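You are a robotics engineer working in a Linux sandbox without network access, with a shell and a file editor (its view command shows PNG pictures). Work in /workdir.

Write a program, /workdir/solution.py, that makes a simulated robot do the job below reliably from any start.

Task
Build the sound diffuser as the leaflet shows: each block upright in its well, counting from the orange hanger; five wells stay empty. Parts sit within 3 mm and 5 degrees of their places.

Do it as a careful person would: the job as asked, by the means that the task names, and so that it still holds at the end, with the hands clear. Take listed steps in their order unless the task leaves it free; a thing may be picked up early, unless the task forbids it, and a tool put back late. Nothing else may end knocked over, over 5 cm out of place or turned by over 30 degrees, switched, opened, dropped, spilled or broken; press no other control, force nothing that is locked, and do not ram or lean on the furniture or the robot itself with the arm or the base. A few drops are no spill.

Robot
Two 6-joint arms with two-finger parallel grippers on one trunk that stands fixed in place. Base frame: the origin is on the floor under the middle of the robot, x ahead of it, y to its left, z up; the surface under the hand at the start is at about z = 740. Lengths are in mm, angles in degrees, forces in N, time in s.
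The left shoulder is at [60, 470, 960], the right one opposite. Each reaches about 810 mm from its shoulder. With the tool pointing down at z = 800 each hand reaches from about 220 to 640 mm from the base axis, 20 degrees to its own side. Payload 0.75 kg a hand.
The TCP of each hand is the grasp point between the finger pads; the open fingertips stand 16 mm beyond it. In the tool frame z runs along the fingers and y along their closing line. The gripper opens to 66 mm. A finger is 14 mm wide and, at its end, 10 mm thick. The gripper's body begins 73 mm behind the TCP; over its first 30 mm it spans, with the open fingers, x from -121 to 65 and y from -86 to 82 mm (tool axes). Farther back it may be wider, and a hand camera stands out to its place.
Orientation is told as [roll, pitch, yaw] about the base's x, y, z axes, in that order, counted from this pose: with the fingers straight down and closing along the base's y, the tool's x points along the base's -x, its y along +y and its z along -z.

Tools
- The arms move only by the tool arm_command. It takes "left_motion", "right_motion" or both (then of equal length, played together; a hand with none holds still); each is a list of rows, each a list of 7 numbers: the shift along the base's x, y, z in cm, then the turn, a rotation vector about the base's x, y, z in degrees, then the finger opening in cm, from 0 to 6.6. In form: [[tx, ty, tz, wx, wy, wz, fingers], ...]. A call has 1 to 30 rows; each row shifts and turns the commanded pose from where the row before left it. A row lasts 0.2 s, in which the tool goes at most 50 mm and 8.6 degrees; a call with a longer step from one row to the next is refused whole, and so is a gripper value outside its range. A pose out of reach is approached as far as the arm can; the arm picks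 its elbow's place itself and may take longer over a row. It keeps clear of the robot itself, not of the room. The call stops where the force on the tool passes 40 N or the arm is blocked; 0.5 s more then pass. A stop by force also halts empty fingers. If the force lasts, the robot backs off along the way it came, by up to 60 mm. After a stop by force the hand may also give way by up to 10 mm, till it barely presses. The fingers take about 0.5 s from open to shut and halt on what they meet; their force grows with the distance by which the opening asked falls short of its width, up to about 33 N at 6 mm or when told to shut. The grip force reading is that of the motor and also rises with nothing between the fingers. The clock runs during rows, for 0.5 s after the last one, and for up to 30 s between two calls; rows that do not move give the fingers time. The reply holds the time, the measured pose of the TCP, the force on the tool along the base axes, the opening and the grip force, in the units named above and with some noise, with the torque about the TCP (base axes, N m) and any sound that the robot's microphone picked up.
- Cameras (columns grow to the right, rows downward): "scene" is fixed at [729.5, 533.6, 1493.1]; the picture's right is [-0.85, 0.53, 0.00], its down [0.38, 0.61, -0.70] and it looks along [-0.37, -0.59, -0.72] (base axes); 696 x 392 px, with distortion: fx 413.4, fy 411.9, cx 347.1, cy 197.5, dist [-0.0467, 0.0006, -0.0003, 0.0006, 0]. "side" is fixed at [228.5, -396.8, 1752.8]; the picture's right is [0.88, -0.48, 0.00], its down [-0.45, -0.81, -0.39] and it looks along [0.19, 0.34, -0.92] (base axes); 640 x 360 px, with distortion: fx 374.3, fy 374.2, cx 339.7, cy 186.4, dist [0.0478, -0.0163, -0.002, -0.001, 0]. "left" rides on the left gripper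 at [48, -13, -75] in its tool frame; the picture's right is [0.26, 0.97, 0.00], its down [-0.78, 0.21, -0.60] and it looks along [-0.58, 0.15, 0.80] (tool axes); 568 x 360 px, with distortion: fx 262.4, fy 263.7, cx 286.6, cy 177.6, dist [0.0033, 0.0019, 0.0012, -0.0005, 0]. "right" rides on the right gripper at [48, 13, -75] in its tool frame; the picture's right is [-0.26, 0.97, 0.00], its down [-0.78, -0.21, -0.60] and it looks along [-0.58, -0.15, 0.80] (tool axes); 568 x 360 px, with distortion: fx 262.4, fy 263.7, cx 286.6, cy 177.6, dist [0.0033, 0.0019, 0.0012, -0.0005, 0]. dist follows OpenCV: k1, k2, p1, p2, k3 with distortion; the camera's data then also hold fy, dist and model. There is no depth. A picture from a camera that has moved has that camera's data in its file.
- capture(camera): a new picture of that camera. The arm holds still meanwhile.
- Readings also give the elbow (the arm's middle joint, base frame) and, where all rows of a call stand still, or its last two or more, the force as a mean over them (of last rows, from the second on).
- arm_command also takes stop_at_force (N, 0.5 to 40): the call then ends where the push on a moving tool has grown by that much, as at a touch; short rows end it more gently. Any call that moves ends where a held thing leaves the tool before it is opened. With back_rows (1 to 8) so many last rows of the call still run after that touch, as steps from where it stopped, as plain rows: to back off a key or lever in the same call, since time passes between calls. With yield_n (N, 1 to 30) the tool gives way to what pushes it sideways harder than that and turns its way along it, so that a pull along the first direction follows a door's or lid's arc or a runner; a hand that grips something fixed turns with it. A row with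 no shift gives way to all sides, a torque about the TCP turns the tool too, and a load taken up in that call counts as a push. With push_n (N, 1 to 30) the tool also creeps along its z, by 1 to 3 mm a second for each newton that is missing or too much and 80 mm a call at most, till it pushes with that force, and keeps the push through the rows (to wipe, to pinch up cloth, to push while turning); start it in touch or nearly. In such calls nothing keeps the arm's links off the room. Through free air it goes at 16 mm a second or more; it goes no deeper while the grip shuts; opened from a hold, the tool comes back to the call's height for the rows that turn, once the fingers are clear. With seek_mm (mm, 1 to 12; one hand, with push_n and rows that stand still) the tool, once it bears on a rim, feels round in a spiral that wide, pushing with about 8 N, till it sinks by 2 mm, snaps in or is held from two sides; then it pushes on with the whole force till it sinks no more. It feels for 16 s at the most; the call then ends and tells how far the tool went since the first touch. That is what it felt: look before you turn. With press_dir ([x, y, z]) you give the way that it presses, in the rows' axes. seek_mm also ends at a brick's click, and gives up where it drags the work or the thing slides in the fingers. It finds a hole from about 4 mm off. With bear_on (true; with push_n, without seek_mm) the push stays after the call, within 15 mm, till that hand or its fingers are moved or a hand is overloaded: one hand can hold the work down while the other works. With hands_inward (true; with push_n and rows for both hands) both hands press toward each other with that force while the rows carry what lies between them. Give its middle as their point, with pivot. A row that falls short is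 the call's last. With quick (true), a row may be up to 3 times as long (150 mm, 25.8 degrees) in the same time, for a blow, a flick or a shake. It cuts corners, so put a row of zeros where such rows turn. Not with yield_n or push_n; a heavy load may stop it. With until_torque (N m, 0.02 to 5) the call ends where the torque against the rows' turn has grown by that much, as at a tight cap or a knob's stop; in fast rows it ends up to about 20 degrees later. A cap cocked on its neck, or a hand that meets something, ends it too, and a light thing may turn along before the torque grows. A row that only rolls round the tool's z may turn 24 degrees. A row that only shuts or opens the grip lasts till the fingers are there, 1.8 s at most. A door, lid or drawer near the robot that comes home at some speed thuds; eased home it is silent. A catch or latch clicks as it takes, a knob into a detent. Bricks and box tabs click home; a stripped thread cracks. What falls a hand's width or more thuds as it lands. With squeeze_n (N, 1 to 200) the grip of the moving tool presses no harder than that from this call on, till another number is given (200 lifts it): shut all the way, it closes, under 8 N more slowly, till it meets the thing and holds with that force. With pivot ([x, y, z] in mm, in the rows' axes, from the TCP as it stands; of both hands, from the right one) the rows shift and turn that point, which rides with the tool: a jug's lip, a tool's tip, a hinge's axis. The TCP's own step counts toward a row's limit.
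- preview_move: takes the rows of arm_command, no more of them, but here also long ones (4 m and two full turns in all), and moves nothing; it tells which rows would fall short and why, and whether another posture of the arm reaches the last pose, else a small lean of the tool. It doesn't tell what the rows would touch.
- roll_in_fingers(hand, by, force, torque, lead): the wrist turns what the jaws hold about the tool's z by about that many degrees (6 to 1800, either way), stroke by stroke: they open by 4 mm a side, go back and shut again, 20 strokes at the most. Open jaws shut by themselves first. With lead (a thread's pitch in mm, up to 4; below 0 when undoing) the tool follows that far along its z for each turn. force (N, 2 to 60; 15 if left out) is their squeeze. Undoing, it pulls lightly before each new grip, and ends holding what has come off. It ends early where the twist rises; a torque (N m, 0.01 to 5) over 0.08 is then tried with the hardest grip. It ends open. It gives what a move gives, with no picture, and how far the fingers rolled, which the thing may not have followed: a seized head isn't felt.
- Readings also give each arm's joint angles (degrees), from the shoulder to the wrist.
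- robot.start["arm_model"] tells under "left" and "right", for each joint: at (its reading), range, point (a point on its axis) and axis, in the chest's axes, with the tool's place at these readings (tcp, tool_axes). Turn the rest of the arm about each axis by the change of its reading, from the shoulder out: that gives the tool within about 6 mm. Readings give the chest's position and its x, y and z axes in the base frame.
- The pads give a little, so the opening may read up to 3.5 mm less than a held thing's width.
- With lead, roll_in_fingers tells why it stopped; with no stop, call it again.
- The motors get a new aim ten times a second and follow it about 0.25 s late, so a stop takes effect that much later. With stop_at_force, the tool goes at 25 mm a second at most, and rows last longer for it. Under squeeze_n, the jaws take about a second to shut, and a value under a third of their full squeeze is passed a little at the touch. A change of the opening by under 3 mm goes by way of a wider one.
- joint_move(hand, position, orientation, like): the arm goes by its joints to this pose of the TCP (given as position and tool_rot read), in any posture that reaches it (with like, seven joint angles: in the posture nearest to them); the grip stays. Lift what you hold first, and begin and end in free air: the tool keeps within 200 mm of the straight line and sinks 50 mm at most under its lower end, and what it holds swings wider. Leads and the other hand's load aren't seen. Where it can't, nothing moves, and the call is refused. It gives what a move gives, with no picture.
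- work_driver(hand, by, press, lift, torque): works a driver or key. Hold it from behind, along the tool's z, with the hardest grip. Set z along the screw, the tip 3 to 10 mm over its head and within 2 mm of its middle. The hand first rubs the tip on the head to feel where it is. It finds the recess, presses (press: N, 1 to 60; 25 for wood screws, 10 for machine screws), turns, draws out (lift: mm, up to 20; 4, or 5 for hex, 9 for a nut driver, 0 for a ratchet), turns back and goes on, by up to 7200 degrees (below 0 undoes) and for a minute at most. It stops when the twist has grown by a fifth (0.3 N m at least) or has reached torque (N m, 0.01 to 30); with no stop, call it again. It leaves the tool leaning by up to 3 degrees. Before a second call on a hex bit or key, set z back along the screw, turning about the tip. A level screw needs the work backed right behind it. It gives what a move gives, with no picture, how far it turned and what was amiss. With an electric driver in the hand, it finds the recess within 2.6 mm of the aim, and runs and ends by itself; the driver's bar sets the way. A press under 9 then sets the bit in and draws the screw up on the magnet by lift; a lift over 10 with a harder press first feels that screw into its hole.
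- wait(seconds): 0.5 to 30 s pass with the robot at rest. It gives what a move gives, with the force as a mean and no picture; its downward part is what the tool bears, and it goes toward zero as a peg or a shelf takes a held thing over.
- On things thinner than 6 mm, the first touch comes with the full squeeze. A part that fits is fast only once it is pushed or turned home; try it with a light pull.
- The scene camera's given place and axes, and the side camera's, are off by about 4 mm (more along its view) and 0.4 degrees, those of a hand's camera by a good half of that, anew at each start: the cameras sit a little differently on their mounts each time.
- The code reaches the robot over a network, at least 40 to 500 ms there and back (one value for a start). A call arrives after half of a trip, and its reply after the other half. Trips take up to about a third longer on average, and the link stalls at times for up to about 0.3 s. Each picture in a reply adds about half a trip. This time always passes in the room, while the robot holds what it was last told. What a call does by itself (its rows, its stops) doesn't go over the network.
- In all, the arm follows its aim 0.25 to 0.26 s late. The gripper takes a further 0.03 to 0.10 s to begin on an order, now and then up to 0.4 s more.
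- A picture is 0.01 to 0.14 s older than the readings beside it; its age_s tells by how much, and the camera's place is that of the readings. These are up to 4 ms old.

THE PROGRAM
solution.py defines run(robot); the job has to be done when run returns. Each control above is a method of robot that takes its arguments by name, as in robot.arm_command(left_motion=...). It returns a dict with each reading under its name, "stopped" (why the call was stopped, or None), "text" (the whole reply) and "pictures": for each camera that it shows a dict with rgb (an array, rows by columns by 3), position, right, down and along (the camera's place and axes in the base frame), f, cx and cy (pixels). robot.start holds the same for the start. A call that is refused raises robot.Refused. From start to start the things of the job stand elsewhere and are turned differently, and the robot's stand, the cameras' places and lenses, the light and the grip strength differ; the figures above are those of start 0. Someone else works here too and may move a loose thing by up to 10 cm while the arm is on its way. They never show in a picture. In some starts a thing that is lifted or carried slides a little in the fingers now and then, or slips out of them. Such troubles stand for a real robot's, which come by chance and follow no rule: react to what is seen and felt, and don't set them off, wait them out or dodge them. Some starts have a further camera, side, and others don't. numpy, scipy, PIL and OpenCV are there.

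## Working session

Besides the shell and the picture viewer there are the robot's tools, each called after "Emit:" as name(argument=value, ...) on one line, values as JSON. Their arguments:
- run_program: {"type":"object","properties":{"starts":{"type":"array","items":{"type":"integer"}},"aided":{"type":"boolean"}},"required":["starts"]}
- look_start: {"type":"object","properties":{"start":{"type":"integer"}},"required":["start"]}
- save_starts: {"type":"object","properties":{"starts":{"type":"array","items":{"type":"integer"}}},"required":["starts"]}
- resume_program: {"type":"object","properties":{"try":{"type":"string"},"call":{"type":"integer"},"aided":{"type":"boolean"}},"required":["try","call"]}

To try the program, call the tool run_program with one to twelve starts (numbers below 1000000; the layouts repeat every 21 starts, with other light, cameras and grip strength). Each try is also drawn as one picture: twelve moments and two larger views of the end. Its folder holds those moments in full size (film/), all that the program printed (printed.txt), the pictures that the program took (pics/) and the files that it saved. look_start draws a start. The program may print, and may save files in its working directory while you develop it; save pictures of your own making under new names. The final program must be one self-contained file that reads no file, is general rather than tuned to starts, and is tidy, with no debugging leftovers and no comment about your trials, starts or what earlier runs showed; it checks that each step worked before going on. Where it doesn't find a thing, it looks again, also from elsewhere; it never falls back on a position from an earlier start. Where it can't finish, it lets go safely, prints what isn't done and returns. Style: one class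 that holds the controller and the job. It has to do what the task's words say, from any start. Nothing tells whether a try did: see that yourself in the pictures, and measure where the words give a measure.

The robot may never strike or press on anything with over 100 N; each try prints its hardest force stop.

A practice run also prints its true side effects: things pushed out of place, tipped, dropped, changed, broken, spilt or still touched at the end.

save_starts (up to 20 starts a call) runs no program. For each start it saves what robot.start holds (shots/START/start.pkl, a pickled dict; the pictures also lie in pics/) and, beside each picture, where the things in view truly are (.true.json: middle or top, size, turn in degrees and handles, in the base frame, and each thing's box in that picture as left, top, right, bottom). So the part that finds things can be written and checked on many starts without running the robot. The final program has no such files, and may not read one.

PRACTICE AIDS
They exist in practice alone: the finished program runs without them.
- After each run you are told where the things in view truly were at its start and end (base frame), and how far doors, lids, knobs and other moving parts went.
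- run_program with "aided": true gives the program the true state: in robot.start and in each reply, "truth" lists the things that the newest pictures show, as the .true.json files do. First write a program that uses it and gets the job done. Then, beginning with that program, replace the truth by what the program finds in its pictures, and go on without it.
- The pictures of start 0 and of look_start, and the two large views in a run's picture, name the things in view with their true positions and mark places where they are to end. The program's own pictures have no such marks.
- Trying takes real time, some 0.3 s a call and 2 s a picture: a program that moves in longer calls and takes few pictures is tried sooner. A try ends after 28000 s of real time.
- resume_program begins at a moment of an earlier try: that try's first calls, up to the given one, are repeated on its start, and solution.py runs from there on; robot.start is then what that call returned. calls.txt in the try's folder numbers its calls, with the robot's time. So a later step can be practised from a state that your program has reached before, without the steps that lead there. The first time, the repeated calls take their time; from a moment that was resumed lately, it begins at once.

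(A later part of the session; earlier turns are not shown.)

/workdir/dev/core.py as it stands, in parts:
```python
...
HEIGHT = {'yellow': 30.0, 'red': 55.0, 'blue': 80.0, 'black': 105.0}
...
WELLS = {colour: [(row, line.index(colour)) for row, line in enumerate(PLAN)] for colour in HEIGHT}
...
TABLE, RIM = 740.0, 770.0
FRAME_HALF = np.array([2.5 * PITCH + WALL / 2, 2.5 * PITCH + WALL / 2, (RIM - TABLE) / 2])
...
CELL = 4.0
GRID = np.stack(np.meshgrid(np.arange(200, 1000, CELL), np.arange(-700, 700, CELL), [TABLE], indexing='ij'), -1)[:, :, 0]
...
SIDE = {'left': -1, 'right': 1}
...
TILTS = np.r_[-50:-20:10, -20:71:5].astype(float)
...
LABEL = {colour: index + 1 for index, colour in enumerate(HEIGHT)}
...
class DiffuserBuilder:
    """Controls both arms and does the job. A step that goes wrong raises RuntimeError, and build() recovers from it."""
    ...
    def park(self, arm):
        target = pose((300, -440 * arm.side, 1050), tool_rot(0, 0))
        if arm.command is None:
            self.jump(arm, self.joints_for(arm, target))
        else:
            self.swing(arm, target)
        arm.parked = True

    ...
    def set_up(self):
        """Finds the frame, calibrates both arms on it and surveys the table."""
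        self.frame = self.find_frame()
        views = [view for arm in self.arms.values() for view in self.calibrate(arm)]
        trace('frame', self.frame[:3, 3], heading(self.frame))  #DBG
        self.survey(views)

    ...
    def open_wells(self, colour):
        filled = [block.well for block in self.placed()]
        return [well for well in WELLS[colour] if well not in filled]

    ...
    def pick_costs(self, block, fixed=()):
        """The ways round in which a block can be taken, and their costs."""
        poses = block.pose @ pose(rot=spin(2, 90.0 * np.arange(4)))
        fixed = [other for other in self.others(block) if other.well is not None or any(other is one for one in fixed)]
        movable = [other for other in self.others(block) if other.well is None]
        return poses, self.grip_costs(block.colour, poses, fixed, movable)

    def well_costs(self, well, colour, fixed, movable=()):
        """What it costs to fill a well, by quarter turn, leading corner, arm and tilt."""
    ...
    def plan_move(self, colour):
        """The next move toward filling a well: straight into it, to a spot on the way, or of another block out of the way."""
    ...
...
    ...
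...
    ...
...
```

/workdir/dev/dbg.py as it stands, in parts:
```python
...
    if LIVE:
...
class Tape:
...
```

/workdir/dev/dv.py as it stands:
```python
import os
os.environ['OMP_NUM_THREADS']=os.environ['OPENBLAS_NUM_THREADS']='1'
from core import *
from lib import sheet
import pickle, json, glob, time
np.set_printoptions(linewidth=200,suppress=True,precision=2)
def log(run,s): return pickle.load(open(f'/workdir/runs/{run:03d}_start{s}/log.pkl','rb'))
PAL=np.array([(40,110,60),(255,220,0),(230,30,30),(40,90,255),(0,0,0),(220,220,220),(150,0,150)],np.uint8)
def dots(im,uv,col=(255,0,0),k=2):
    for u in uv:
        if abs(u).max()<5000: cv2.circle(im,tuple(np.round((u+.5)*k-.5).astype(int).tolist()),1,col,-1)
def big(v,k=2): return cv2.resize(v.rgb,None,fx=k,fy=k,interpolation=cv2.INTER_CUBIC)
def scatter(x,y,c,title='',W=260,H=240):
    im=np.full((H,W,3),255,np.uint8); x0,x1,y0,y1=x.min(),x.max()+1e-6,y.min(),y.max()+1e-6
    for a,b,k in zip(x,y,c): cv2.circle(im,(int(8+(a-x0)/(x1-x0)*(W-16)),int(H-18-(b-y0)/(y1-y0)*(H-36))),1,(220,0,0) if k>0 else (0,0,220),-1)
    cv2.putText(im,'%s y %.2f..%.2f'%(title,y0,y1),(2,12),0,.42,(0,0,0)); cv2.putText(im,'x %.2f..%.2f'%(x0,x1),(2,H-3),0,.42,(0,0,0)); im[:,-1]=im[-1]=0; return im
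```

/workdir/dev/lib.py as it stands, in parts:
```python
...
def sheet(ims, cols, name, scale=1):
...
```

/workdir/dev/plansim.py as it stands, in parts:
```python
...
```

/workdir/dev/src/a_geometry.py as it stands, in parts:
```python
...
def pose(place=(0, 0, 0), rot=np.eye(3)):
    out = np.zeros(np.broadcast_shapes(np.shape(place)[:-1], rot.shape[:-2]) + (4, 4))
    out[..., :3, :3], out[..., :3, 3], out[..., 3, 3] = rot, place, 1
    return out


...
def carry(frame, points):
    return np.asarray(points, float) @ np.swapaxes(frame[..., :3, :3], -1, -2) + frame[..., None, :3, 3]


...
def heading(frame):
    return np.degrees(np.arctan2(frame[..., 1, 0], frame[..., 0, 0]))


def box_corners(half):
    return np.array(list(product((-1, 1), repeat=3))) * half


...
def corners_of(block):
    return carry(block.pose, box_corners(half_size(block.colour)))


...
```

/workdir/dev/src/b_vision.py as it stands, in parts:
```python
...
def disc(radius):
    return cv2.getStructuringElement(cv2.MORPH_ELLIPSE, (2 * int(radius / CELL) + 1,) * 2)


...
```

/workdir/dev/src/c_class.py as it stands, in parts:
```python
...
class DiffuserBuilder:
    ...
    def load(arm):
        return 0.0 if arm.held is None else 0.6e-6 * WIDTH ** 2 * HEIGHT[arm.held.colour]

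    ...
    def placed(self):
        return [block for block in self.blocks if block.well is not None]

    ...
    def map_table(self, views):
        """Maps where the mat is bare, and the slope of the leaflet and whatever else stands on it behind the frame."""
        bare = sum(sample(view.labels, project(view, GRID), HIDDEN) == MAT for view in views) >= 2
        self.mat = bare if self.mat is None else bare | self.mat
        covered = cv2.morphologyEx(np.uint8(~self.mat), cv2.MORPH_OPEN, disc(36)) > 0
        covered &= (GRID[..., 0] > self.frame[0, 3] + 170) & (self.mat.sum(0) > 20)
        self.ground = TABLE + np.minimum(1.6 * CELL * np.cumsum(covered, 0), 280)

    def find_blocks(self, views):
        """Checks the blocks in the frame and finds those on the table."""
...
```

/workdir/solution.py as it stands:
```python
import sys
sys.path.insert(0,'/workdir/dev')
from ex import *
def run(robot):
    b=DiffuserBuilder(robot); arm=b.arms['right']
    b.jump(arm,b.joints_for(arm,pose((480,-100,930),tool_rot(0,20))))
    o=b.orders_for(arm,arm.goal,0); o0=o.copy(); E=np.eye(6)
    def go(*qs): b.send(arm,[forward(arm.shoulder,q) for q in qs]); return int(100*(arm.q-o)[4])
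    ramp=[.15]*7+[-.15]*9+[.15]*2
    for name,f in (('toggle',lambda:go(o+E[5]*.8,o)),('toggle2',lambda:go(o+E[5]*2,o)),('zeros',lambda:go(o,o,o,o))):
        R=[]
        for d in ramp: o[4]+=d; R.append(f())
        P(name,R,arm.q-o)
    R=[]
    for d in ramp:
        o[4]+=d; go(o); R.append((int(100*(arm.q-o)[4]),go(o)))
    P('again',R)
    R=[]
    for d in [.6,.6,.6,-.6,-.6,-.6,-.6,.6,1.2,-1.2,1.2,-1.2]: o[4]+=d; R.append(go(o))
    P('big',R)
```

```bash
        well = self.next_well(colour)
        loose = [block for block in self.blocks if block.well is None]
        picks = [(block, *self.pick_costs(block)) for block in loose if block.colour == colour]
        if not picks:
            raise RuntimeError(f'a {colour} block is missing')
        entries = self.well_costs(well, colour, self.placed(), loose)
        move = self.cheapest(picks, entries.min((0, 1)))
        quarter, corner = np.unravel_index(entries[(..., *move.grip)].argmin(), (4, 4))
        move.well, move.quarter, move.corner = well, quarter, CORNERS[corner]
        move.end = self.frame @ in_well(well, colour, quarter)
        for count in (120, 400):
            if move.cost > RELAY_COST * (1 if count < 200 else 2.2):
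                spots, costs = self.spot_costs(colour, count)
                onward = entries.min((0, 1))
                for _ in range(2):
                    relays = costs + RELAY_COST + (costs + onward).min((1, 2, 3), keepdims=True)
                    onward = np.minimum(onward, relays.min((0, 1)))
                relay = self.cheapest(picks, relays.min((0, 1)))
                if relay.cost < move.cost:
                    move = relay
                    move.end = spots.reshape(-1, 4, 4)[relays[(..., *move.grip)].argmin()]
        return self.unblocked(move, [])

    def unblocked(self, move, waiting):
        """The move itself or, if a loose block is in its way, the move that takes that block aside."""
        if not np.isfinite(move.cost):
            raise RuntimeError(f'no arm can move the {move.block.colour} block')
        waiting = waiting + [move]
        tools = np.array([end @ grasp(one.block.colour, one.tilt) for one in waiting for end in (one.start, one.end)])
        loose = [block for block in self.others(move.block) if block.well is None]
        gaps = self.block_gaps(tools[-2:], loose).min(0)
        if not (gaps <= 3).any():
            return move
        blocker = loose[gaps.argmin()]
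        spots, costs = self.spot_costs(blocker.colour, 300)
        halves = np.tile(half_size(blocker.colour), (len(spots), 1))
        hinders = box_gaps(tools, hand_parts(AJAR), spots[:, 0], halves).min(0) < 15
        costs += np.where(hinders, np.inf, np.exp(-self.off_frame(spots[:, 0, :3, 3]) / 100))[:, None, None, None]
        aside = self.cheapest([(blocker, *self.pick_costs(blocker, [one.block for one in waiting]))], costs.min((0, 1)))
        aside.end = spots.reshape(-1, 4, 4)[costs[(..., *aside.grip)].argmin()]
        return self.unblocked(aside, waiting)

    # ----------------------------------------------------------------------------------------------- handling

    def confirm(self, arm, block, spread):
        """Checks in a close picture that a block stands where it should, and refines its pose."""
        view = self.picture(arm.name)
        fit = fit_block(block, spread, [view], self.others(block), (12, 6, 3))
        shift = pose_twist(inv(block.pose) @ fit.pose)
        agree, deny = outline_votes(Record(colour=block.colour, pose=fit.pose), [view], self.others(block))
        trace('  confirm', shift, fit.matched, fit.shown, 'votes', int(agree), int(deny))  #DBG
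        if agree < 2 * deny or abs(shift).max() > 15:
            raise RuntimeError(f'a {block.colour} block is not where it should be')
        block.pose = fit.pose

    def pick(self, arm, block, start, tilt):
        """Grips a block and finds how it lies in the hand."""
        block.pose, hold = start, grasp(block.colour, tilt)
        arm.opening = AJAR
        self.travel(arm, self.above(arm, block.pose @ hold))
        self.glide(arm, raised(block.pose @ hold, 32), step=15)
        self.confirm(arm, block, STANDING)
        self.settle(arm, block.pose @ hold, (0, 0, 0), 2.0, step=6, tries=3)
        if np.linalg.norm((self.tool(arm) - block.pose @ hold)[:3, 3]) > 4:
            raise RuntimeError(f'the fingers did not get down beside the {block.colour} block')
        self.set_fingers(arm, SHUT)
        if abs(arm.gap - WIDTH + 1) > 2.5:
            self.set_fingers(arm, OPEN)
            raise RuntimeError(f'the fingers did not close on the {block.colour} block')
        view = self.picture(arm.name)
        lies = pose_twist(inv(hold @ inv(view.tool) @ block.pose))
        block.pose = block.pose @ twist_pose(lies * [0, 1, 0, 1, 0, 1])
        fit = fit_block(block, GRIPPED, [view], self.others(block), (3,))
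        trace('  gripped', arm.gap, 'lies', lies, 'fit', pose_twist(inv(block.pose) @ fit.pose), fit.matched, fit.shown)  #DBG
        block.pose = fit.pose
        arm.held, arm.grip = block, inv(view.tool) @ fit.pose
        self.check_grip(arm, view)  #DBG

    def check_grip(self, arm, view):
        """Checks that the block is still in the hand, and follows it if it has slid."""
        block = arm.held
        block.pose = view.tool @ arm.grip
        fit = fit_block(block, HELD, [view], [], (12, 6, 3))
        slide = pose_twist(inv(block.pose) @ fit.pose)
        trace('  grip', slide, fit.matched, fit.shown, np.sqrt(np.diag(fit.cov))[[0, 2, 4]], 'gap', arm.gap)  #DBG

    def release(self, arm, rest):
        """Lets go of a block that should come to rest at this pose, and checks that it does."""
        block, arm.held = arm.held, None
        self.set_fingers(arm, AJAR)
        block.pose = rest
        self.glide(arm, raised(self.tool(arm), 32), step=8)
        self.confirm(arm, block, STANDING)

    def set_down(self, arm, spot):
        """Stands the held block on the table."""
        self.travel(arm, self.above(arm, spot @ inv(arm.grip)))
        self.check_grip(arm, self.picture(arm.name))
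        self.settle(arm, raised(spot @ inv(arm.grip), 6), arm.grip[:3, 3], 2.5, step=12, tries=2)
        self.glide(arm, raised(spot @ inv(arm.grip), -1), step=3, learn=0)
        trace('  set down', pose_twist(inv(spot) @ arm.held.pose), 'F', arm.force)  #DBG
        self.release(arm, spot)

    def insert(self, arm, well, quarter, corner):
        """Dips the block's lowest corner into the well, slides it to the well's corner and lowers it along the walls."""
        block = arm.held
        tip = carry(inv(in_well(well, block.colour, quarter)), [np.r_[(2 - np.array(well)) * PITCH + np.multiply(corner, WIDTH / 2), -DEPTH]])

        def tool(back, depth, lean):
            return self.frame @ in_well(well, block.colour, quarter, corner, back, depth, lean) @ inv(arm.grip)

        def dipped():
            return -carry(inv(self.frame) @ block.pose, tip)[0, 2]

        def state(tag):  #DBG
            seat = self.frame @ in_well(well, block.colour, quarter)  #DBG
            off = (carry(inv(self.frame) @ block.pose, tip) - carry(inv(self.frame) @ seat, tip))[0]  #DBG
            trace('  ', tag, 'back', -off[:2] * corner, 'depth %.1f' % dipped(), 'rot', pose_twist(block.pose @ inv(seat))[3:], 'F', arm.force)  #DBG

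        self.locate_frame(arm)
        self.travel(arm, self.above(arm, tool(0, 0, 0)))
        beside = [HEIGHT[other.colour] - DEPTH for other in self.placed() if abs(np.subtract(other.well, well)).max() == 1]
        if beside:
            self.settle(arm, tool(0, -max(beside) - 10, 0), carry(arm.grip, tip)[0], 1.8, step=12, tries=3)
        self.glide(arm, tool(0, -9, 0), step=8)
        state('low')  #DBG
        if dipped() < -15:
            raise RuntimeError(f'the {block.colour} block met something on its way down')
        for _ in range(4):
            self.check_grip(arm, self.picture(arm.name))
            self.settle(arm, tool(SET_BACK, -3, LEAN), carry(arm.grip, tip)[0], 1.1)
            state('hover')  #DBG
            for _ in range(3):
                self.glide(arm, tool(SET_BACK, DIP, LEAN), learn=0)
                state('dip')  #DBG
                if dipped() > DIP - 0.7:
                    break
            self.glide(arm, tool(-2.5, DIP, LEAN), step=1.5, learn=0, start=tool(SET_BACK, DIP, LEAN))
            state('slide')  #DBG
            self.glide(arm, tool(-2.0, DEPTH, 0.6 * LEAN), step=2, learn=0, start=tool(-2.5, DIP, LEAN))
            state('down')  #DBG
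            if dipped() > 0.6 * DEPTH:
                block.well = well
                self.release(arm, self.frame @ in_well(well, block.colour, quarter))
                return
            self.glide(arm, tool(0, -9, 0))
        raise RuntimeError(f'the {block.colour} block did not go into its well')

    # ------------------------------------------------------------------------------------------------ the job

    def step(self):
        """Makes the next move; tells when the diffuser is complete."""
        colour = next((colour for colour in HEIGHT if self.open_wells(colour)), None)
        if colour is None:
            return True
        move = self.plan_move(colour)
        trace('MOVE', move.block.colour, move.arm.name, 'tilt', move.tilt, 'from', move.start[:2, 3].round(), round(heading(move.start)), 'to', (move.well, move.corner) if move.well else move.end[:2, 3].round(), round(heading(move.end)), 'cost %.1f' % move.cost)  #DBG
        self.pick(move.arm, move.block, move.start, move.tilt)
        if move.well is None:
            self.set_down(move.arm, move.end)
        else:
            self.insert(move.arm, move.well, move.quarter, move.corner)
        return False

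    def build(self):
        self.set_up()
        while not self.step():
            pass
        for arm in self.arms.values():
            self.park(arm)


def run(robot):
    DiffuserBuilder(robot).build()
E
cat > dbg.py <<'E'
import os,pickle,time,io
os.environ['OMP_NUM_THREADS']=os.environ['OPENBLAS_NUM_THREADS']='1'
import numpy as np, cv2
cv2.setNumThreads(1)
np.set_printoptions(linewidth=250,suppress=True,precision=1)
LIVE='/runs/' in os.getcwd()
OUT=open('out.txt','w') if LIVE else None
S={'call':0,'n':0,'quiet':False,'hook':None}
def trace(*a):
    if not S['quiet']: print('%4d'%S['call'],*a,file=OUT,flush=True)
class Pk(pickle.Pickler):
    def persistent_id(self,o): return 'robot' if isinstance(o,Tape) else None
    def reducer_override(self,o):
        if type(o).__name__=='DiffuserBuilder': return (dict,(list(o.__dict__.items()),))
        return NotImplemented
class Up(pickle.Unpickler):
    def persistent_load(self,p): return None
def dump(name,o):
    if LIVE:
        with open('%s_%04d.pkl'%(name,S['call']),'wb') as f: Pk(f).dump(o)
def undump(path): return Up(open(path,'rb')).load()
def keep(b,view):
    view.call=S['call']
    if LIVE:
        os.makedirs('views',exist_ok=True)
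        with open('views/%04d.pkl'%S['call'],'wb') as f: Pk(f).dump((view,b.frame,b.blocks,{n:{k:v for k,v in vars(a).items() if k!='sightings'} for n,a in b.arms.items()}))
class Tape:
    def __init__(s,robot): s.robot=robot; s.start=robot.start; s.Refused=robot.Refused
    def __getattr__(s,name):
        def call(**k):
            S['call']+=1
            r=getattr(s.robot,name)(**k)
            if r.get('stopped') or 'sound' in r.get('text','').lower() or 'short' in r.get('text','').lower(): trace('TEXT',name,r.get('stopped'),'|',[l for l in r['text'].split('\n') if not l.startswith(('left_','right_','chest','time_s'))])
            return r
        return call
E
cat > build.py <<'E'
import glob,sys
src=''.join(open(f).read() for f in sorted(glob.glob('/workdir/dev/src/*.py')))
dev=src.replace('from functools import partial',"import sys; sys.path.insert(0,'/workdir/dev')\nfrom dbg import trace, keep, dump, Tape\nfrom functools import partial",1).replace('DiffuserBuilder(robot).build()','DiffuserBuilder(Tape(robot)).build()')
open('/workdir/dev/core.py','w').write(dev)
if 'dev' in sys.argv: open('/workdir/solution.py','w').write(dev)
if 'final' in sys.argv:
    out=''.join(l for l in src.splitlines(True) if '#DBG' not in l)
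    while '\n\n\n ' in out: out=out.replace('\n\n\n ','\n\n ')
    open('/workdir/solution.py','w').write(out)
E
python build.py; cat > plansim.py <<'E'
from dv import *
from dbg import undump
import core
def builder(d):
    b=DiffuserBuilder.__new__(DiffuserBuilder); b.__dict__.update(d); return b
def simulate(b,verbose=False):
    t0=time.process_time(); n=0; tilts=[]; aside=0
    while True:
        colour=next((c for c in HEIGHT if b.open_wells(c)),None)
        if colour is None or n>70: break
        try: m=b.plan_move(colour)
        except RuntimeError as e: print('   FAIL',e,len(b.placed())); break
        n+=1; tilts.append(m.tilt); aside+=m.block.colour!=colour
        if verbose: print(m.block.colour,m.arm.name,m.tilt,m.start[:2,3].round(),round(heading(m.start)),(m.well,m.corner) if m.well else m.end[:2,3].round(),round(heading(m.end)),'%.1f'%m.cost)
        m.block.pose=m.end; m.block.well=m.well
    return 'moves %d aside %d tilts %d..%d cpu %.0f'%(n,aside,min(tilts),max(tilts),time.process_time()-t0)
if __name__=='__main__':
  for s in map(int,sys.argv[1:]):
    b,L=pickle.load(open(f'cal7_{s}.pkl','rb')); V=[v for v in L['views'] if v.name in SIDE]
    b.mat=None; b.blocks=[]; t0=time.process_time(); import dbg; dbg.S['quiet']=True; b.map_table(V); b.find_blocks(V); print(s,len(b.blocks),time.process_time()-t0)
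    print(simulate(b,len(sys.argv)==2))
E
python plansim.py 1
```

```text
1 20 15.473416285000003
yellow right 25.0 [297. -34.] 7 ((0, 4), (-1, -1)) 90 0.6
yellow left 25.0 [315. 127.] 13 ((2, 3), (-1, 1)) -90 0.6
yellow left 10.0 [430. 271.] 51 ((3, 2), (-1, -1)) -90 0.2
blue left 10.0 [566. 228.] -47 [444. 340.] 47 0.2
blue left 20.0 [620. 306.] 39 [348. 252.] -60 0.6
yellow left 35.0 [690. 229.] -6 ((1, 0), (-1, -1)) 0 0.7
   FAIL no arm can move the yellow block 4
moves 6 aside 2 tilts 10..35 cpu 8
```

```bash
cd /workdir/dev; cat > pv.py <<'E'
from plansim import *
def draw(b,k=2):
    im=np.zeros(GRID.shape[:2]+(3,),np.uint8); im[b.mat]=(40,110,60); im[...,0]+=np.uint8((b.ground-TABLE)*.7)
    im=cv2.resize(im,None,fx=k,fy=k,interpolation=0)
    def px(p): return np.round(((p[:,:2]-GRID[0,0,:2])/CELL*k+k/2)[:,::-1]).astype(np.int32)
    cv2.polylines(im,[cv2.convexHull(px(carry(b.frame,box_corners(FRAME_HALF))))],True,(255,255,255))
    for q in b.blocks: cv2.fillConvexPoly(im,cv2.convexHull(px(corners_of(q))),PAL[LABEL[q.colour]].tolist() if q.colour!='black' else (130,130,130))
    return im[::-1,::-1].copy()
E
python - <<'E'
from pv import *
import dbg; dbg.S['quiet']=True
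out=[]
for s in (1,0,2,3,7,20):
    b,L=pickle.load(open(f'cal7_{s}.pkl','rb')); V=[v for v in L['views'] if v.name in SIDE]
    b.mat=None; b.blocks=[]; b.map_table(V); b.find_blocks(V); pickle.dump(b,open(f'b_{s}.pkl','wb')); out.append(draw(b))
    print(s,len(b.blocks),simulate(b))
    if s==1:
        for k in b.blocks:
            if k.colour=='yellow' and k.well is None: print(k.pose[:3,3],heading(k.pose)); p,c=b.pick_costs(k); print(c.min(0))
sheet(out,2,'z.png')
E
```

```text
   FAIL no arm can move the yellow block 4
1 20 moves 6 aside 2 tilts 10..35 cpu 10
[719.37 328.38 755.03] 3.148382919763447
[[inf inf inf inf inf inf inf inf inf inf inf inf inf inf inf inf inf inf inf inf inf inf]
 [inf inf inf inf inf inf inf inf inf inf inf inf inf inf inf inf inf inf inf inf inf inf]]
   FAIL no arm can move the blue block 14
0 20 moves 19 aside 2 tilts 0..50 cpu 12
   FAIL no arm can move the yellow block 4
2 20 moves 7 aside 1 tilts -10..40 cpu 6
   FAIL no arm can move the yellow block 4
3 20 moves 5 aside 0 tilts -20..40 cpu 9
7 20 moves 25 aside 3 tilts -15..50 cpu 11
   FAIL no arm can move the yellow block 0Traceback (most recent call last):
  File "<stdin>", line 7, in <module>
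  File "/workdir/dev/plansim.py", line 16, in simulate
    return 'moves %d aside %d tilts %d..%d cpu %.0f'%(n,aside,min(tilts),max(tilts),time.process_time()-t0)
                                                              ~~~^^^^^^^
ValueError: min() iterable argument is empty
```

View /workdir/dev/z.png

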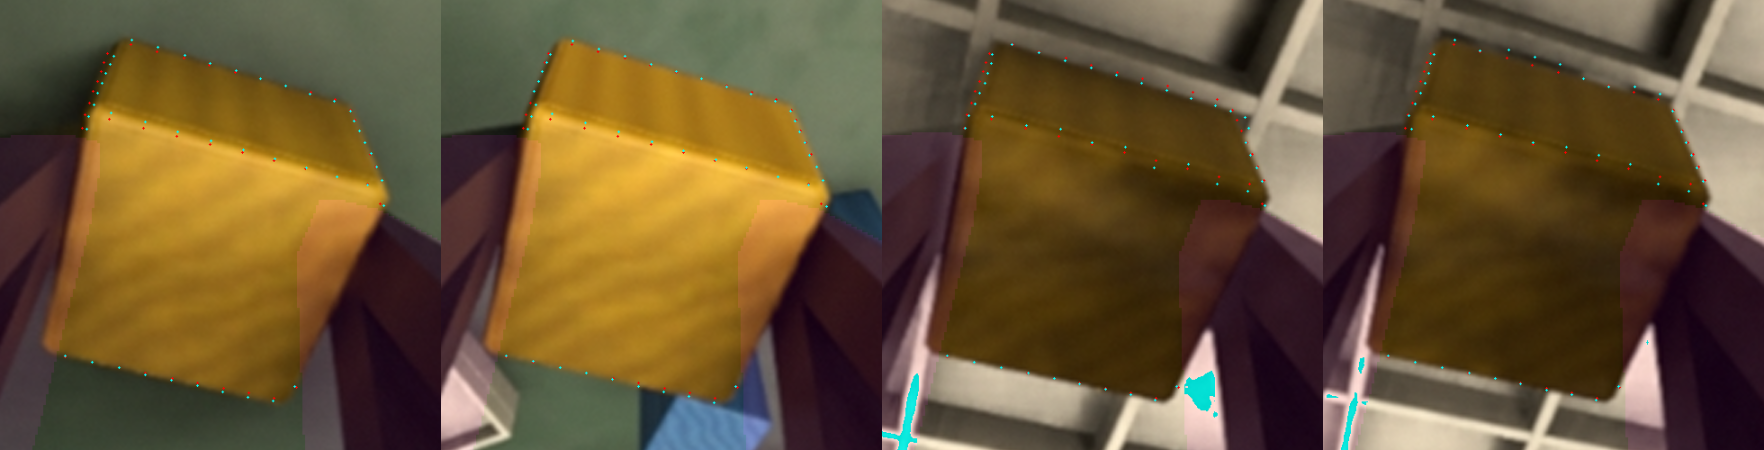

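```bash
cd /workdir/dev; sed -i 's/n=0; tilts=\[\]/n=0; tilts=[0]/' plansim.py; python - <<'E'
from pv import *
sheet([draw(pickle.load(open(f'b_{s}.pkl','rb'))) for s in (1,0,2,3,7,20)],2,'z.png',.8)
b=pickle.load(open('b_20.pkl','rb'))
for c in HEIGHT:
    for w in WELLS[c]:
        x=b.well_costs(w,c,[]).min((0,1)); print(c,w,[TILTS[np.isfinite(r)] for r in x])
E
```

```text
yellow (0, 4) [array([], dtype=float64), array([], dtype=float64)]
yellow (1, 0) [array([-50., -40., -30., -20., -15., -10.,  -5.,   5.,  10.,  15.,  20.,  25.,  30.,  35.,  40.,  45.,  50.,  55.,  60.,  65.,  70.]), array([], dtype=float64)]
yellow (2, 3) [array([-50., -40., -30.,  25.,  30.,  35.,  40.,  45.,  50.,  55.]), array([-50., -40.,  40.,  45.,  50.,  55.,  60.,  65.,  70.])]
yellow (3, 2) [array([-50., -40., -30., -20., -15., -10.,  -5.,   0.,   5.,  10.,  15.,  20.,  25.,  30.,  35.,  40.,  45.,  50.,  55.,  60.,  65.]), array([-50., -40.,  40.,  45.,  50.,  55.])]
yellow (4, 1) [array([-50., -40., -30., -20., -15., -10.,  -5.,   0.,   5.,  10.,  15.,  20.,  25.,  30.,  35.,  40.,  45.,  50.,  55.,  60.,  65.]), array([-40.,  40.,  45.,  50.,  55.])]
red (0, 2) [array([-50., -40.,  35.,  40.,  45.,  50.,  55.,  60.,  65.]), array([], dtype=float64)]
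red (1, 4) [array([-50.,  50.,  55.,  60.,  65.]), array([-50., -40.,  40.,  45.,  50.,  55.,  60.,  65.,  70.])]
red (2, 1) [array([-50., -40., -30., -20., -15., -10.,  -5.,   5.,  10.,  15.,  20.,  25.,  30.,  35.,  40.,  45.,  50.,  55.,  60.,  65.,  70.]), array([], dtype=float64)]
red (3, 3) [array([-50., -40., -30., -20., -15.,  15.,  20.,  25.,  30.,  35.,  40.,  45.,  50.,  55.,  60.,  65.,  70.]), array([-50., -40., -30.,  30.,  35.,  40.,  45.,  50.,  55.,  60.,  65.,  70.])]
red (4, 0) [array([-50., -40., -30., -20., -15., -10.,  -5.,   0.,   5.,  10.,  15.,  20.,  25.,  30.,  35.,  40.,  45.,  50.,  55.,  60.,  65.,  70.]), array([55., 60., 65.])]
blue (0, 0) [array([-50., -40., -30., -20.,  20.,  25.,  30.,  35.,  40.,  45.,  50.,  55.,  60.,  65.,  70.]), array([], dtype=float64)]
blue (1, 2) [array([-50., -40., -30.,  25.,  30.,  35.,  40.,  45.,  50.,  55.,  60.,  65.,  70.]), array([], dtype=float64)]
blue (2, 4) [array([-50., -40.,  40.,  45.,  50.,  55.,  60.,  65.,  70.]), array([-50., -40.,  35.,  40.,  45.,  50.,  55.,  60.,  65.,  70.])]
blue (3, 1) [array([-50., -40., -30., -20., -15., -10.,  -5.,   0.,   5.,  10.,  15.,  20.,  25.,  30.,  35.,  40.,  45.,  50.,  55.,  60.,  65.,  70.]), array([55., 60., 65., 70.])]
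blue (4, 3) [array([-50., -40., -30., -20., -15., -10.,  -5.,   5.,  10.,  15.,  20.,  25.,  30.,  35.,  40.,  45.,  50.,  55.,  60.,  65.,  70.]), array([-50., -40., -30., -20.,  20.,  25.,  30.,  35.,  40.,  45.,  50.,  55.,  60.,  65.,  70.])]
black (0, 3) [array([55., 60., 65., 70.]), array([], dtype=float64)]
black (1, 1) [array([-50., -40., -30., -20.,  20.,  25.,  30.,  35.,  40.,  45.,  50.,  55.,  60.,  65.,  70.]), array([], dtype=float64)]
black (2, 0) [array([-50., -40., -30., -20., -15., -10.,  -5.,   0.,   5.,  10.,  15.,  20.,  25.,  30.,  35.,  40.,  45.,  50.,  55.,  60.,  65.,  70.]), array([], dtype=float64)]
black (3, 4) [array([-50., -40., -30.,  30.,  35.,  40.,  45.,  50.,  55.,  60.,  65.,  70.]), array([-50., -40., -30.,  25.,  30.,  35.,  40.,  45.,  50.,  55.,  60.,  65.,  70.])]
black (4, 2) [array([-50., -40., -30., -20., -15., -10.,  -5.,   0.,   5.,  10.,  15.,  20.,  25.,  30.,  35.,  40.,  45.,  50.,  55.,  60.,  65.,  70.]), array([-50., -40.,  35.,  40.,  45.,  50.,  55.,  60.,  65.,  70.])]
```

View /workdir/dev/z.png

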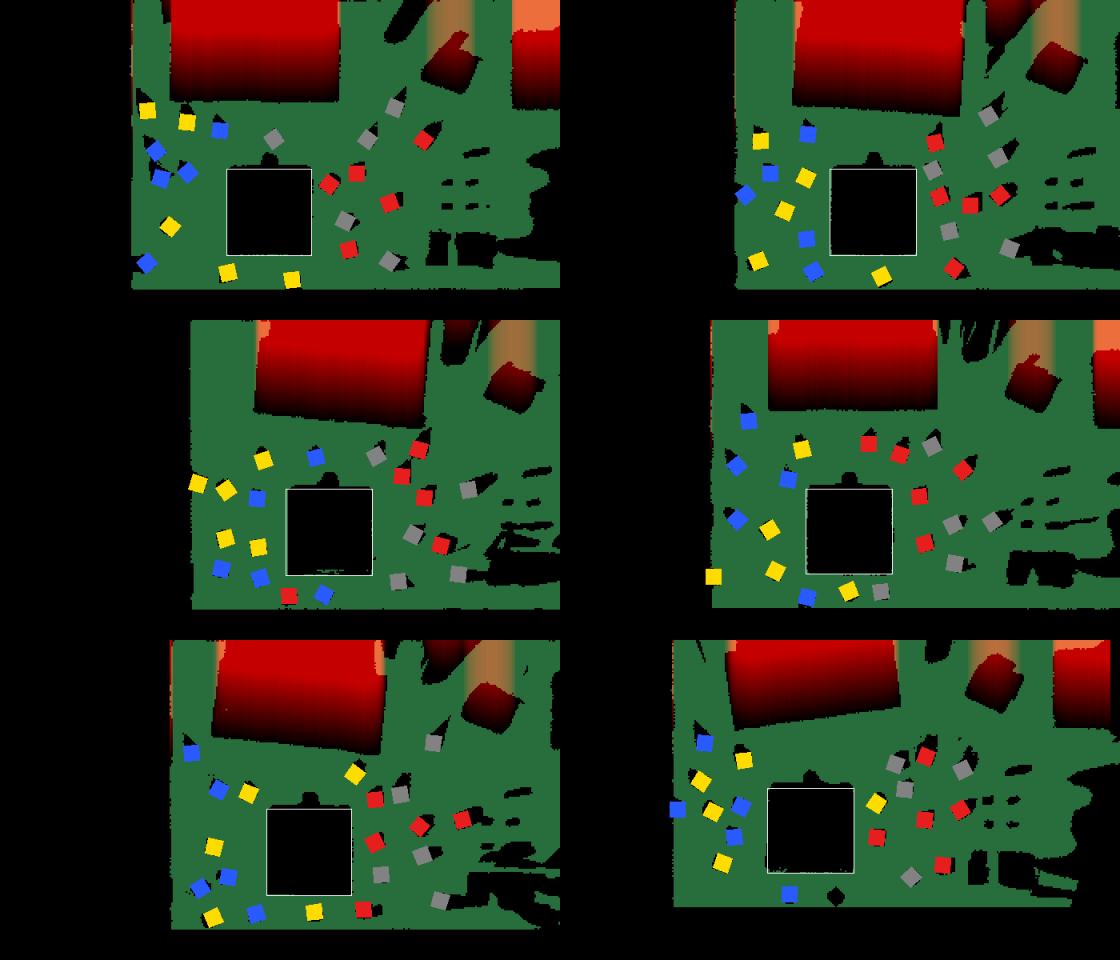

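```bash
cd /workdir/dev; python - <<'E'
p='src/c_class.py'; s=open(p).read()
s=s.replace('''        covered = cv2.morphologyEx(np.uint8(~self.mat), cv2.MORPH_OPEN, disc(36)) > 0
        covered &= (GRID[..., 0] > self.frame[0, 3] + 170) & (self.mat.sum(0) > 20)
        self.ground = TABLE + np.minimum(1.6 * CELL * np.cumsum(covered, 0), 280)
''','''        behind = (GRID[..., 0] > self.frame[0, 3] + 170) & (self.mat.sum(0) > 20)
        covered = cv2.morphologyEx(np.uint8(behind & ~self.mat), cv2.MORPH_OPEN, disc(36))
        self.ground = TABLE + covered * np.minimum(1.6 * CELL * np.cumsum(covered, 0), 280)
''')
open(p,'w').write(s)
E
python build.py; python - <<'E'
from pv import *
import dbg; dbg.S['quiet']=True
st=pickle.load(open('../shots/0/start.pkl','rb')); print([j['range'] for j in st['arm_model']['right']['joints']] if 'joints' in st['arm_model']['right'] else st['arm_model']['right'])
for s in (1,0,2,3):
    b=pickle.load(open(f'b_{s}.pkl','rb')); b.map_table([Record(labels=np.zeros((3,3),np.uint8)+6,pose=np.eye(4),lens=np.eye(3))]); pickle.dump(b,open(f'b_{s}.pkl','wb'))
    print(s,simulate(b))
    if len(b.placed())<20:
        c=next(c for c in HEIGHT if b.open_wells(c))
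        for k in b.blocks:
            if k.colour==c and k.well is None: print(k.pose[:3,3],heading(k.pose),b.open_wells(c)); p,x=b.pick_costs(k); print(x.min(0)); print(b.well_costs(b.open_wells(c)[0],c,b.placed()).min((0,1)))
E
```

```text
{'at': [44.41, 22.89, 0.0, 78.81, -0.02, 79.6, 44.15], 'range': [[-175.0, 175.0], [-104.0, 70.0], [0.0, 0.0], [2.0, 178.0], [-175.0, 175.0], [-105.0, 126.0], [-175.0, 175.0]], 'point': [[60.0, -470.0, -48.1], [60.0, -470.0, 0.0], [60.0, -470.0, 0.0], [182.6, -350.0, 253.2], [322.5, -212.9, 212.6], [392.4, -144.4, 192.4], [390.8, -146.1, 87.6]], 'axis': [[0.0, 0.0, 1.0], [-0.6997, 0.7144, 0.0], [0.0, 0.0, 0.0], [-0.6997, 0.7144, 0.0], [0.6996, 0.6852, -0.2028], [-0.6998, 0.7144, -0.0003], [-0.0159, -0.016, -0.9997]], 'slides': [False, False, False, False, False, False, False], 'tcp': [389.3, -147.6, -7.3], 'tool_axes': [[-0.9999, -0.0035, 0.0152], [-0.0038, 0.9999, -0.016], [-0.0151, -0.016, -0.9998]]}
   FAIL no arm can move the blue block 14
1 moves 18 aside 2 tilts -40..50 cpu 12
[670.17 146.89 780.16] -5.408669485969497 [(4, 3)]
[[inf inf inf inf inf inf inf inf inf inf inf inf inf inf inf inf inf inf inf inf inf inf]
 [inf inf inf inf inf inf inf inf inf inf inf inf inf inf inf inf inf inf inf inf inf inf]]
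[[0.36 0.31 0.33 0.52 0.66 1.07  inf  inf  inf 0.36 0.23 0.19 0.15 0.14 0.17 0.22 0.3  0.4  0.51 0.64 0.78 0.93]
 [0.33 0.25 0.23 0.27 0.31 0.34 0.24 0.13 0.07 0.04 0.06 0.08 0.1  0.14 0.2  0.29 0.41 0.55 0.7  0.87 1.04 1.22]]
   FAIL no arm can move the blue block 14
0 moves 19 aside 2 tilts 0..50 cpu 7
[661.06  76.98 780.28] 82.93975048878052 [(4, 3)]
[[inf inf inf inf inf inf inf inf inf inf inf inf inf inf inf inf inf inf inf inf inf inf]
 [inf inf inf inf inf inf inf inf inf inf inf inf inf inf inf inf inf inf inf inf inf inf]]
[[ inf 0.96  inf  inf  inf  inf  inf  inf  inf  inf  inf  inf  inf  inf 0.59 0.46  inf  inf  inf  inf  inf  inf]
 [0.33 0.25 0.2  0.08 0.06 0.04 0.03 0.03 0.03 0.04 0.06 0.08 0.1  0.15 0.23 0.36 0.53 0.73 0.93 1.15 1.36  inf]]
   FAIL no arm can move the yellow block 4
2 moves 7 aside 1 tilts -10..40 cpu 4
[646.2   38.03 755.08] 19.053353805401365 [(2, 3)]
[[inf inf inf inf inf inf inf inf inf inf inf inf inf inf inf inf inf inf inf inf inf inf]
 [inf inf inf inf inf inf inf inf inf inf inf inf inf inf inf inf inf inf inf inf inf inf]]
[[ inf  inf  inf  inf  inf  inf  inf  inf  inf  inf  inf  inf  inf  inf  inf  inf  inf  inf  inf  inf  inf  inf]
 [0.46 0.35 0.3  0.19 0.16 0.15 0.14 0.13 0.14 0.15 0.16 0.19 0.22 0.29 0.39 0.52 0.68 0.86 1.05 1.25 1.44 1.63]]
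   FAIL no arm can move the yellow block 4
3 moves 5 aside 0 tilts -20..40 cpu 4
[672.71  91.34 755.05] 12.764480191687623 [(4, 1)]
[[inf inf inf inf inf inf inf inf inf inf inf inf inf inf inf inf inf inf inf inf inf inf]
 [inf inf inf inf inf inf inf inf inf inf inf inf inf inf inf inf inf inf inf inf inf inf]]
[[0.46 0.37 0.34 0.38 0.42 0.42 0.28 0.19 0.14 0.15 0.16 0.19 0.22 0.25 0.3  0.39 0.53 0.67 0.83 1.   1.17 1.34]
 [0.46 0.36 0.31 0.33 0.38 0.46 0.59  inf 0.25 0.16 0.16 0.19 0.22 0.27 0.33 0.43 0.55 0.69 0.85 1.01 1.19 1.36]]
```

```bash
cd /workdir/dev; cat > ../solution.py <<'E'
import sys
sys.path.insert(0,'/workdir/dev')
from core import *
import traceback, time
def run(robot):
    b=DiffuserBuilder(Tape(robot)); t0=time.time()
    try:
        b.set_up(); trace('time',time.time()-t0,time.process_time())
        for colour in ('yellow','yellow','red','blue','black','black'):
            n=len(b.placed())
            for _ in range(4):
                try: move=b.plan_move(colour)
                except RuntimeError as e: trace('PLAN',e); break
                trace('MOVE', move.block.colour, move.arm.name, 'tilt', move.tilt, 'from', move.start[:2, 3].round(), round(heading(move.start)), 'to', (move.well, move.corner) if move.well else move.end[:2, 3].round(), round(heading(move.end)), 'cost %.1f' % move.cost)
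                b.pick(move.arm, move.block, move.start, move.tilt)
                if move.well is None: b.set_down(move.arm, move.end)
                else: b.insert(move.arm, move.well, move.quarter, move.corner); break
        for arm in b.arms.values(): b.park(arm)
    except Exception: trace(traceback.format_exc())
    trace('time',time.time()-t0,time.process_time())
E
```

```text
(no output)
```

Emit:
run_program(starts=[4,5,6,8])

```text
start 4: the program ran to its end; ended at 330 s after 165 calls; force stops 0; side effects: block yellow is still touched; picture: runs/012_start4/film.png
truly, at the start (base frame, mm): diffuser block middle [522.0, 297.0, 780.0], turned -53.0 degrees; diffuser block middle [311.0, -56.0, 767.0], turned 61.0 degrees; diffuser block middle [460.0, -152.0, 792.0], turned -27.0 degrees; diffuser block middle [347.0, 314.0, 755.0], turned -124.0 degrees; diffuser block middle [421.0, 217.0, 755.0], turned -45.0 degrees; diffuser block middle [331.0, -173.0, 792.0], turned 24.0 degrees; diffuser block middle [435.0, 301.0, 780.0], turned 14.0 degrees; diffuser block middle [562.0, -243.0, 767.0], turned 112.0 degrees; diffuser block middle [328.0, -245.0, 792.0], turned 72.0 degrees; diffuser block middle [658.0, -144.0, 767.0], turned -77.0 degrees; diffuser block middle [317.0, 134.0, 755.0], turned 79.0 degrees; diffuser block middle [349.0, 205.0, 780.0], turned -103.0 degrees; diffuser block middle [661.0, 115.0, 780.0], turned -83.0 degrees; diffuser block middle [643.0, 271.0, 755.0], turned -125.0 degrees; diffuser block middle [411.0, -224.0, 767.0], turned 73.0 degrees; diffuser block middle [553.0, -128.0, 792.0], turned -7.0 degrees
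truly, at the end (base frame, mm): diffuser block middle [522.0, 297.0, 780.0], turned -53.0 degrees; diffuser block middle [311.0, -56.0, 767.0], turned 61.0 degrees; diffuser block middle [460.0, -152.0, 792.0], turned -27.0 degrees; diffuser block middle [550.0, -63.0, 796.0], turned -90.0 degrees; diffuser block middle [421.0, 217.0, 755.0], turned -45.0 degrees; diffuser block middle [331.0, -173.0, 792.0], turned 24.0 degrees; diffuser block middle [435.0, 301.0, 780.0], turned 14.0 degrees; diffuser block middle [562.0, -243.0, 767.0], turned 112.0 degrees; diffuser block middle [328.0, -245.0, 792.0], turned 72.0 degrees; diffuser block middle [658.0, -144.0, 767.0], turned -77.0 degrees; diffuser block middle [317.0, 134.0, 755.0], turned 79.0 degrees; diffuser block middle [349.0, 205.0, 780.0], turned -103.0 degrees; diffuser block middle [661.0, 115.0, 780.0], turned -83.0 degrees; diffuser block middle [643.0, 271.0, 755.0], turned -125.0 degrees; diffuser block middle [411.0, -224.0, 767.0], turned 73.0 degrees; diffuser block middle [656.0, -514.0, 792.0], turned -10.0 degrees

start 5: the program ran to its end; ended at 516 s after 256 calls; force stops 0; side effects: none; picture: runs/012_start5/film.png
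truly, at the start (base frame, mm): diffuser block middle [426.0, 144.0, 780.0], turned -135.0 degrees; diffuser block middle [530.0, -293.0, 767.0], turned 104.0 degrees; diffuser block middle [417.0, -408.0, 792.0], turned 136.0 degrees; diffuser block middle [322.0, -66.0, 755.0], turned -10.0 degrees; diffuser block middle [624.0, 189.0, 755.0], turned 31.0 degrees; diffuser block middle [719.0, -332.0, 792.0], turned 90.0 degrees; diffuser block middle [353.0, 203.0, 780.0], turned 141.0 degrees; diffuser block middle [690.0, -454.0, 767.0], turned -146.0 degrees; diffuser block middle [589.0, -381.0, 792.0], turned 65.0 degrees; diffuser block middle [402.0, -312.0, 767.0], turned 0.0 degrees; diffuser block middle [458.0, 30.0, 755.0], turned 43.0 degrees; diffuser block middle [546.0, 71.0, 780.0], turned 27.0 degrees; diffuser block middle [315.0, 115.0, 780.0], turned 102.0 degrees; diffuser block middle [355.0, 35.0, 755.0], turned -144.0 degrees; diffuser block middle [343.0, -392.0, 767.0], turned -43.0 degrees; diffuser block middle [796.0, -351.0, 792.0], turned -81.0 degrees
truly, at the end (base frame, mm): diffuser block middle [426.0, 144.0, 780.0], turned -135.0 degrees; diffuser block middle [530.0, -293.0, 767.0], turned 104.0 degrees; diffuser block middle [465.0, -45.0, 810.0], turned 90.0 degrees; diffuser block middle [549.0, -215.0, 773.0], turned 90.0 degrees; diffuser block middle [624.0, 189.0, 755.0], turned 31.0 degrees; diffuser block middle [719.0, -332.0, 792.0], turned 90.0 degrees; diffuser block middle [353.0, 203.0, 780.0], turned 141.0 degrees; diffuser block middle [690.0, -454.0, 767.0], turned -146.0 degrees; diffuser block middle [507.0, -88.0, 810.0], turned 0.0 degrees; diffuser block middle [549.0, -130.0, 785.0], turned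 0.0 degrees; diffuser block middle [458.0, 30.0, 755.0], turned 43.0 degrees; diffuser block middle [546.0, 71.0, 780.0], turned 27.0 degrees; diffuser block middle [549.0, -46.0, 798.0], turned 0.0 degrees; diffuser block middle [507.0, -46.0, 773.0], turned 90.0 degrees; diffuser block middle [343.0, -392.0, 767.0], turned -43.0 degrees; diffuser block middle [796.0, -351.0, 792.0], turned -81.0 degrees

start 6: the program ran to its end; ended at 275 s after 133 calls; force stops 0; side effects: block yellow is still touched; picture: runs/012_start6/film.png
truly, at the start (base frame, mm): diffuser block middle [310.0, 73.0, 780.0], turned -25.0 degrees; diffuser block middle [706.0, -363.0, 767.0], turned -94.0 degrees; diffuser block middle [303.0, -61.0, 792.0], turned -1.0 degrees; diffuser block middle [312.0, 185.0, 755.0], turned -32.0 degrees; diffuser block middle [468.0, 305.0, 755.0], turned -92.0 degrees; diffuser block middle [489.0, -356.0, 792.0], turned -34.0 degrees; diffuser block middle [380.0, 173.0, 780.0], turned -59.0 degrees; diffuser block middle [340.0, -194.0, 767.0], turned -70.0 degrees; diffuser block middle [349.0, -368.0, 792.0], turned -98.0 degrees; diffuser block middle [647.0, -24.0, 767.0], turned -105.0 degrees; diffuser block middle [337.0, 266.0, 755.0], turned -164.0 degrees; diffuser block middle [463.0, 182.0, 780.0], turned -135.0 degrees; diffuser block middle [662.0, 195.0, 780.0], turned 84.0 degrees; diffuser block middle [665.0, -87.0, 755.0], turned 167.0 degrees; diffuser block middle [405.0, -255.0, 767.0], turned 16.0 degrees; diffuser block middle [341.0, -278.0, 792.0], turned -70.0 degrees
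truly, at the end (base frame, mm): diffuser block middle [310.0, 73.0, 780.0], turned -25.0 degrees; diffuser block middle [706.0, -363.0, 767.0], turned -94.0 degrees; diffuser block middle [303.0, -61.0, 792.0], turned -1.0 degrees; diffuser block middle [312.0, 185.0, 755.0], turned -32.0 degrees; diffuser block middle [468.0, 305.0, 755.0], turned -92.0 degrees; diffuser block middle [489.0, -356.0, 792.0], turned -34.0 degrees; diffuser block middle [380.0, 173.0, 780.0], turned -59.0 degrees; diffuser block middle [340.0, -194.0, 767.0], turned -70.0 degrees; diffuser block middle [349.0, -368.0, 792.0], turned -98.0 degrees; diffuser block middle [647.0, -24.0, 767.0], turned -105.0 degrees; diffuser block middle [506.0, 54.0, 791.0], turned -90.0 degrees; diffuser block middle [463.0, 182.0, 780.0], turned -135.0 degrees; diffuser block middle [662.0, 195.0, 780.0], turned 84.0 degrees; diffuser block middle [665.0, -87.0, 755.0], turned 167.0 degrees; diffuser block middle [405.0, -255.0, 767.0], turned 16.0 degrees; diffuser block middle [341.0, -278.0, 792.0], turned -70.0 degrees

start 8: the program ran to its end; ended at 315 s after 150 calls; force stops 0; side effects: block yellow is still touched; picture: runs/012_start8/film.png
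truly, at the start (base frame, mm): diffuser block middle [399.0, 249.0, 780.0], turned -177.0 degrees; diffuser block middle [420.0, -250.0, 767.0], turned 28.0 degrees; diffuser block middle [335.0, -312.0, 792.0], turned 35.0 degrees; diffuser block middle [310.0, 61.0, 755.0], turned -180.0 degrees; diffuser block middle [487.0, 218.0, 755.0], turned -60.0 degrees; diffuser block middle [320.0, -1.0, 792.0], turned 160.0 degrees; diffuser block middle [430.0, 318.0, 780.0], turned 39.0 degrees; diffuser block middle [629.0, -151.0, 767.0], turned 165.0 degrees; diffuser block middle [314.0, -110.0, 792.0], turned -16.0 degrees; diffuser block middle [569.0, -236.0, 767.0], turned 175.0 degrees; diffuser block middle [530.0, -130.0, 755.0], turned -139.0 degrees; diffuser block middle [575.0, 218.0, 780.0], turned 104.0 degrees; diffuser block middle [357.0, 182.0, 780.0], turned 69.0 degrees; diffuser block middle [657.0, 297.0, 755.0], turned 12.0 degrees; diffuser block middle [674.0, 95.0, 767.0], turned 66.0 degrees; diffuser block middle [389.0, -159.0, 792.0], turned -128.0 degrees
truly, at the end (base frame, mm): diffuser block middle [399.0, 249.0, 780.0], turned -177.0 degrees; diffuser block middle [420.0, -250.0, 767.0], turned 28.0 degrees; diffuser block middle [335.0, -312.0, 792.0], turned 35.0 degrees; diffuser block middle [549.0, -63.0, 797.0], turned 180.0 degrees; diffuser block middle [487.0, 218.0, 755.0], turned -60.0 degrees; diffuser block middle [303.0, -513.0, 792.0], turned 118.0 degrees; diffuser block middle [430.0, 318.0, 780.0], turned 39.0 degrees; diffuser block middle [629.0, -151.0, 767.0], turned 165.0 degrees; diffuser block middle [314.0, -110.0, 792.0], turned -16.0 degrees; diffuser block middle [569.0, -236.0, 767.0], turned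 175.0 degrees; diffuser block middle [530.0, -130.0, 755.0], turned -139.0 degrees; diffuser block middle [575.0, 218.0, 780.0], turned 104.0 degrees; diffuser block middle [357.0, 182.0, 780.0], turned 69.0 degrees; diffuser block middle [657.0, 297.0, 755.0], turned 12.0 degrees; diffuser block middle [674.0, 95.0, 767.0], turned 66.0 degrees; diffuser block middle [389.0, -159.0, 792.0], turned -128.0 degrees
```

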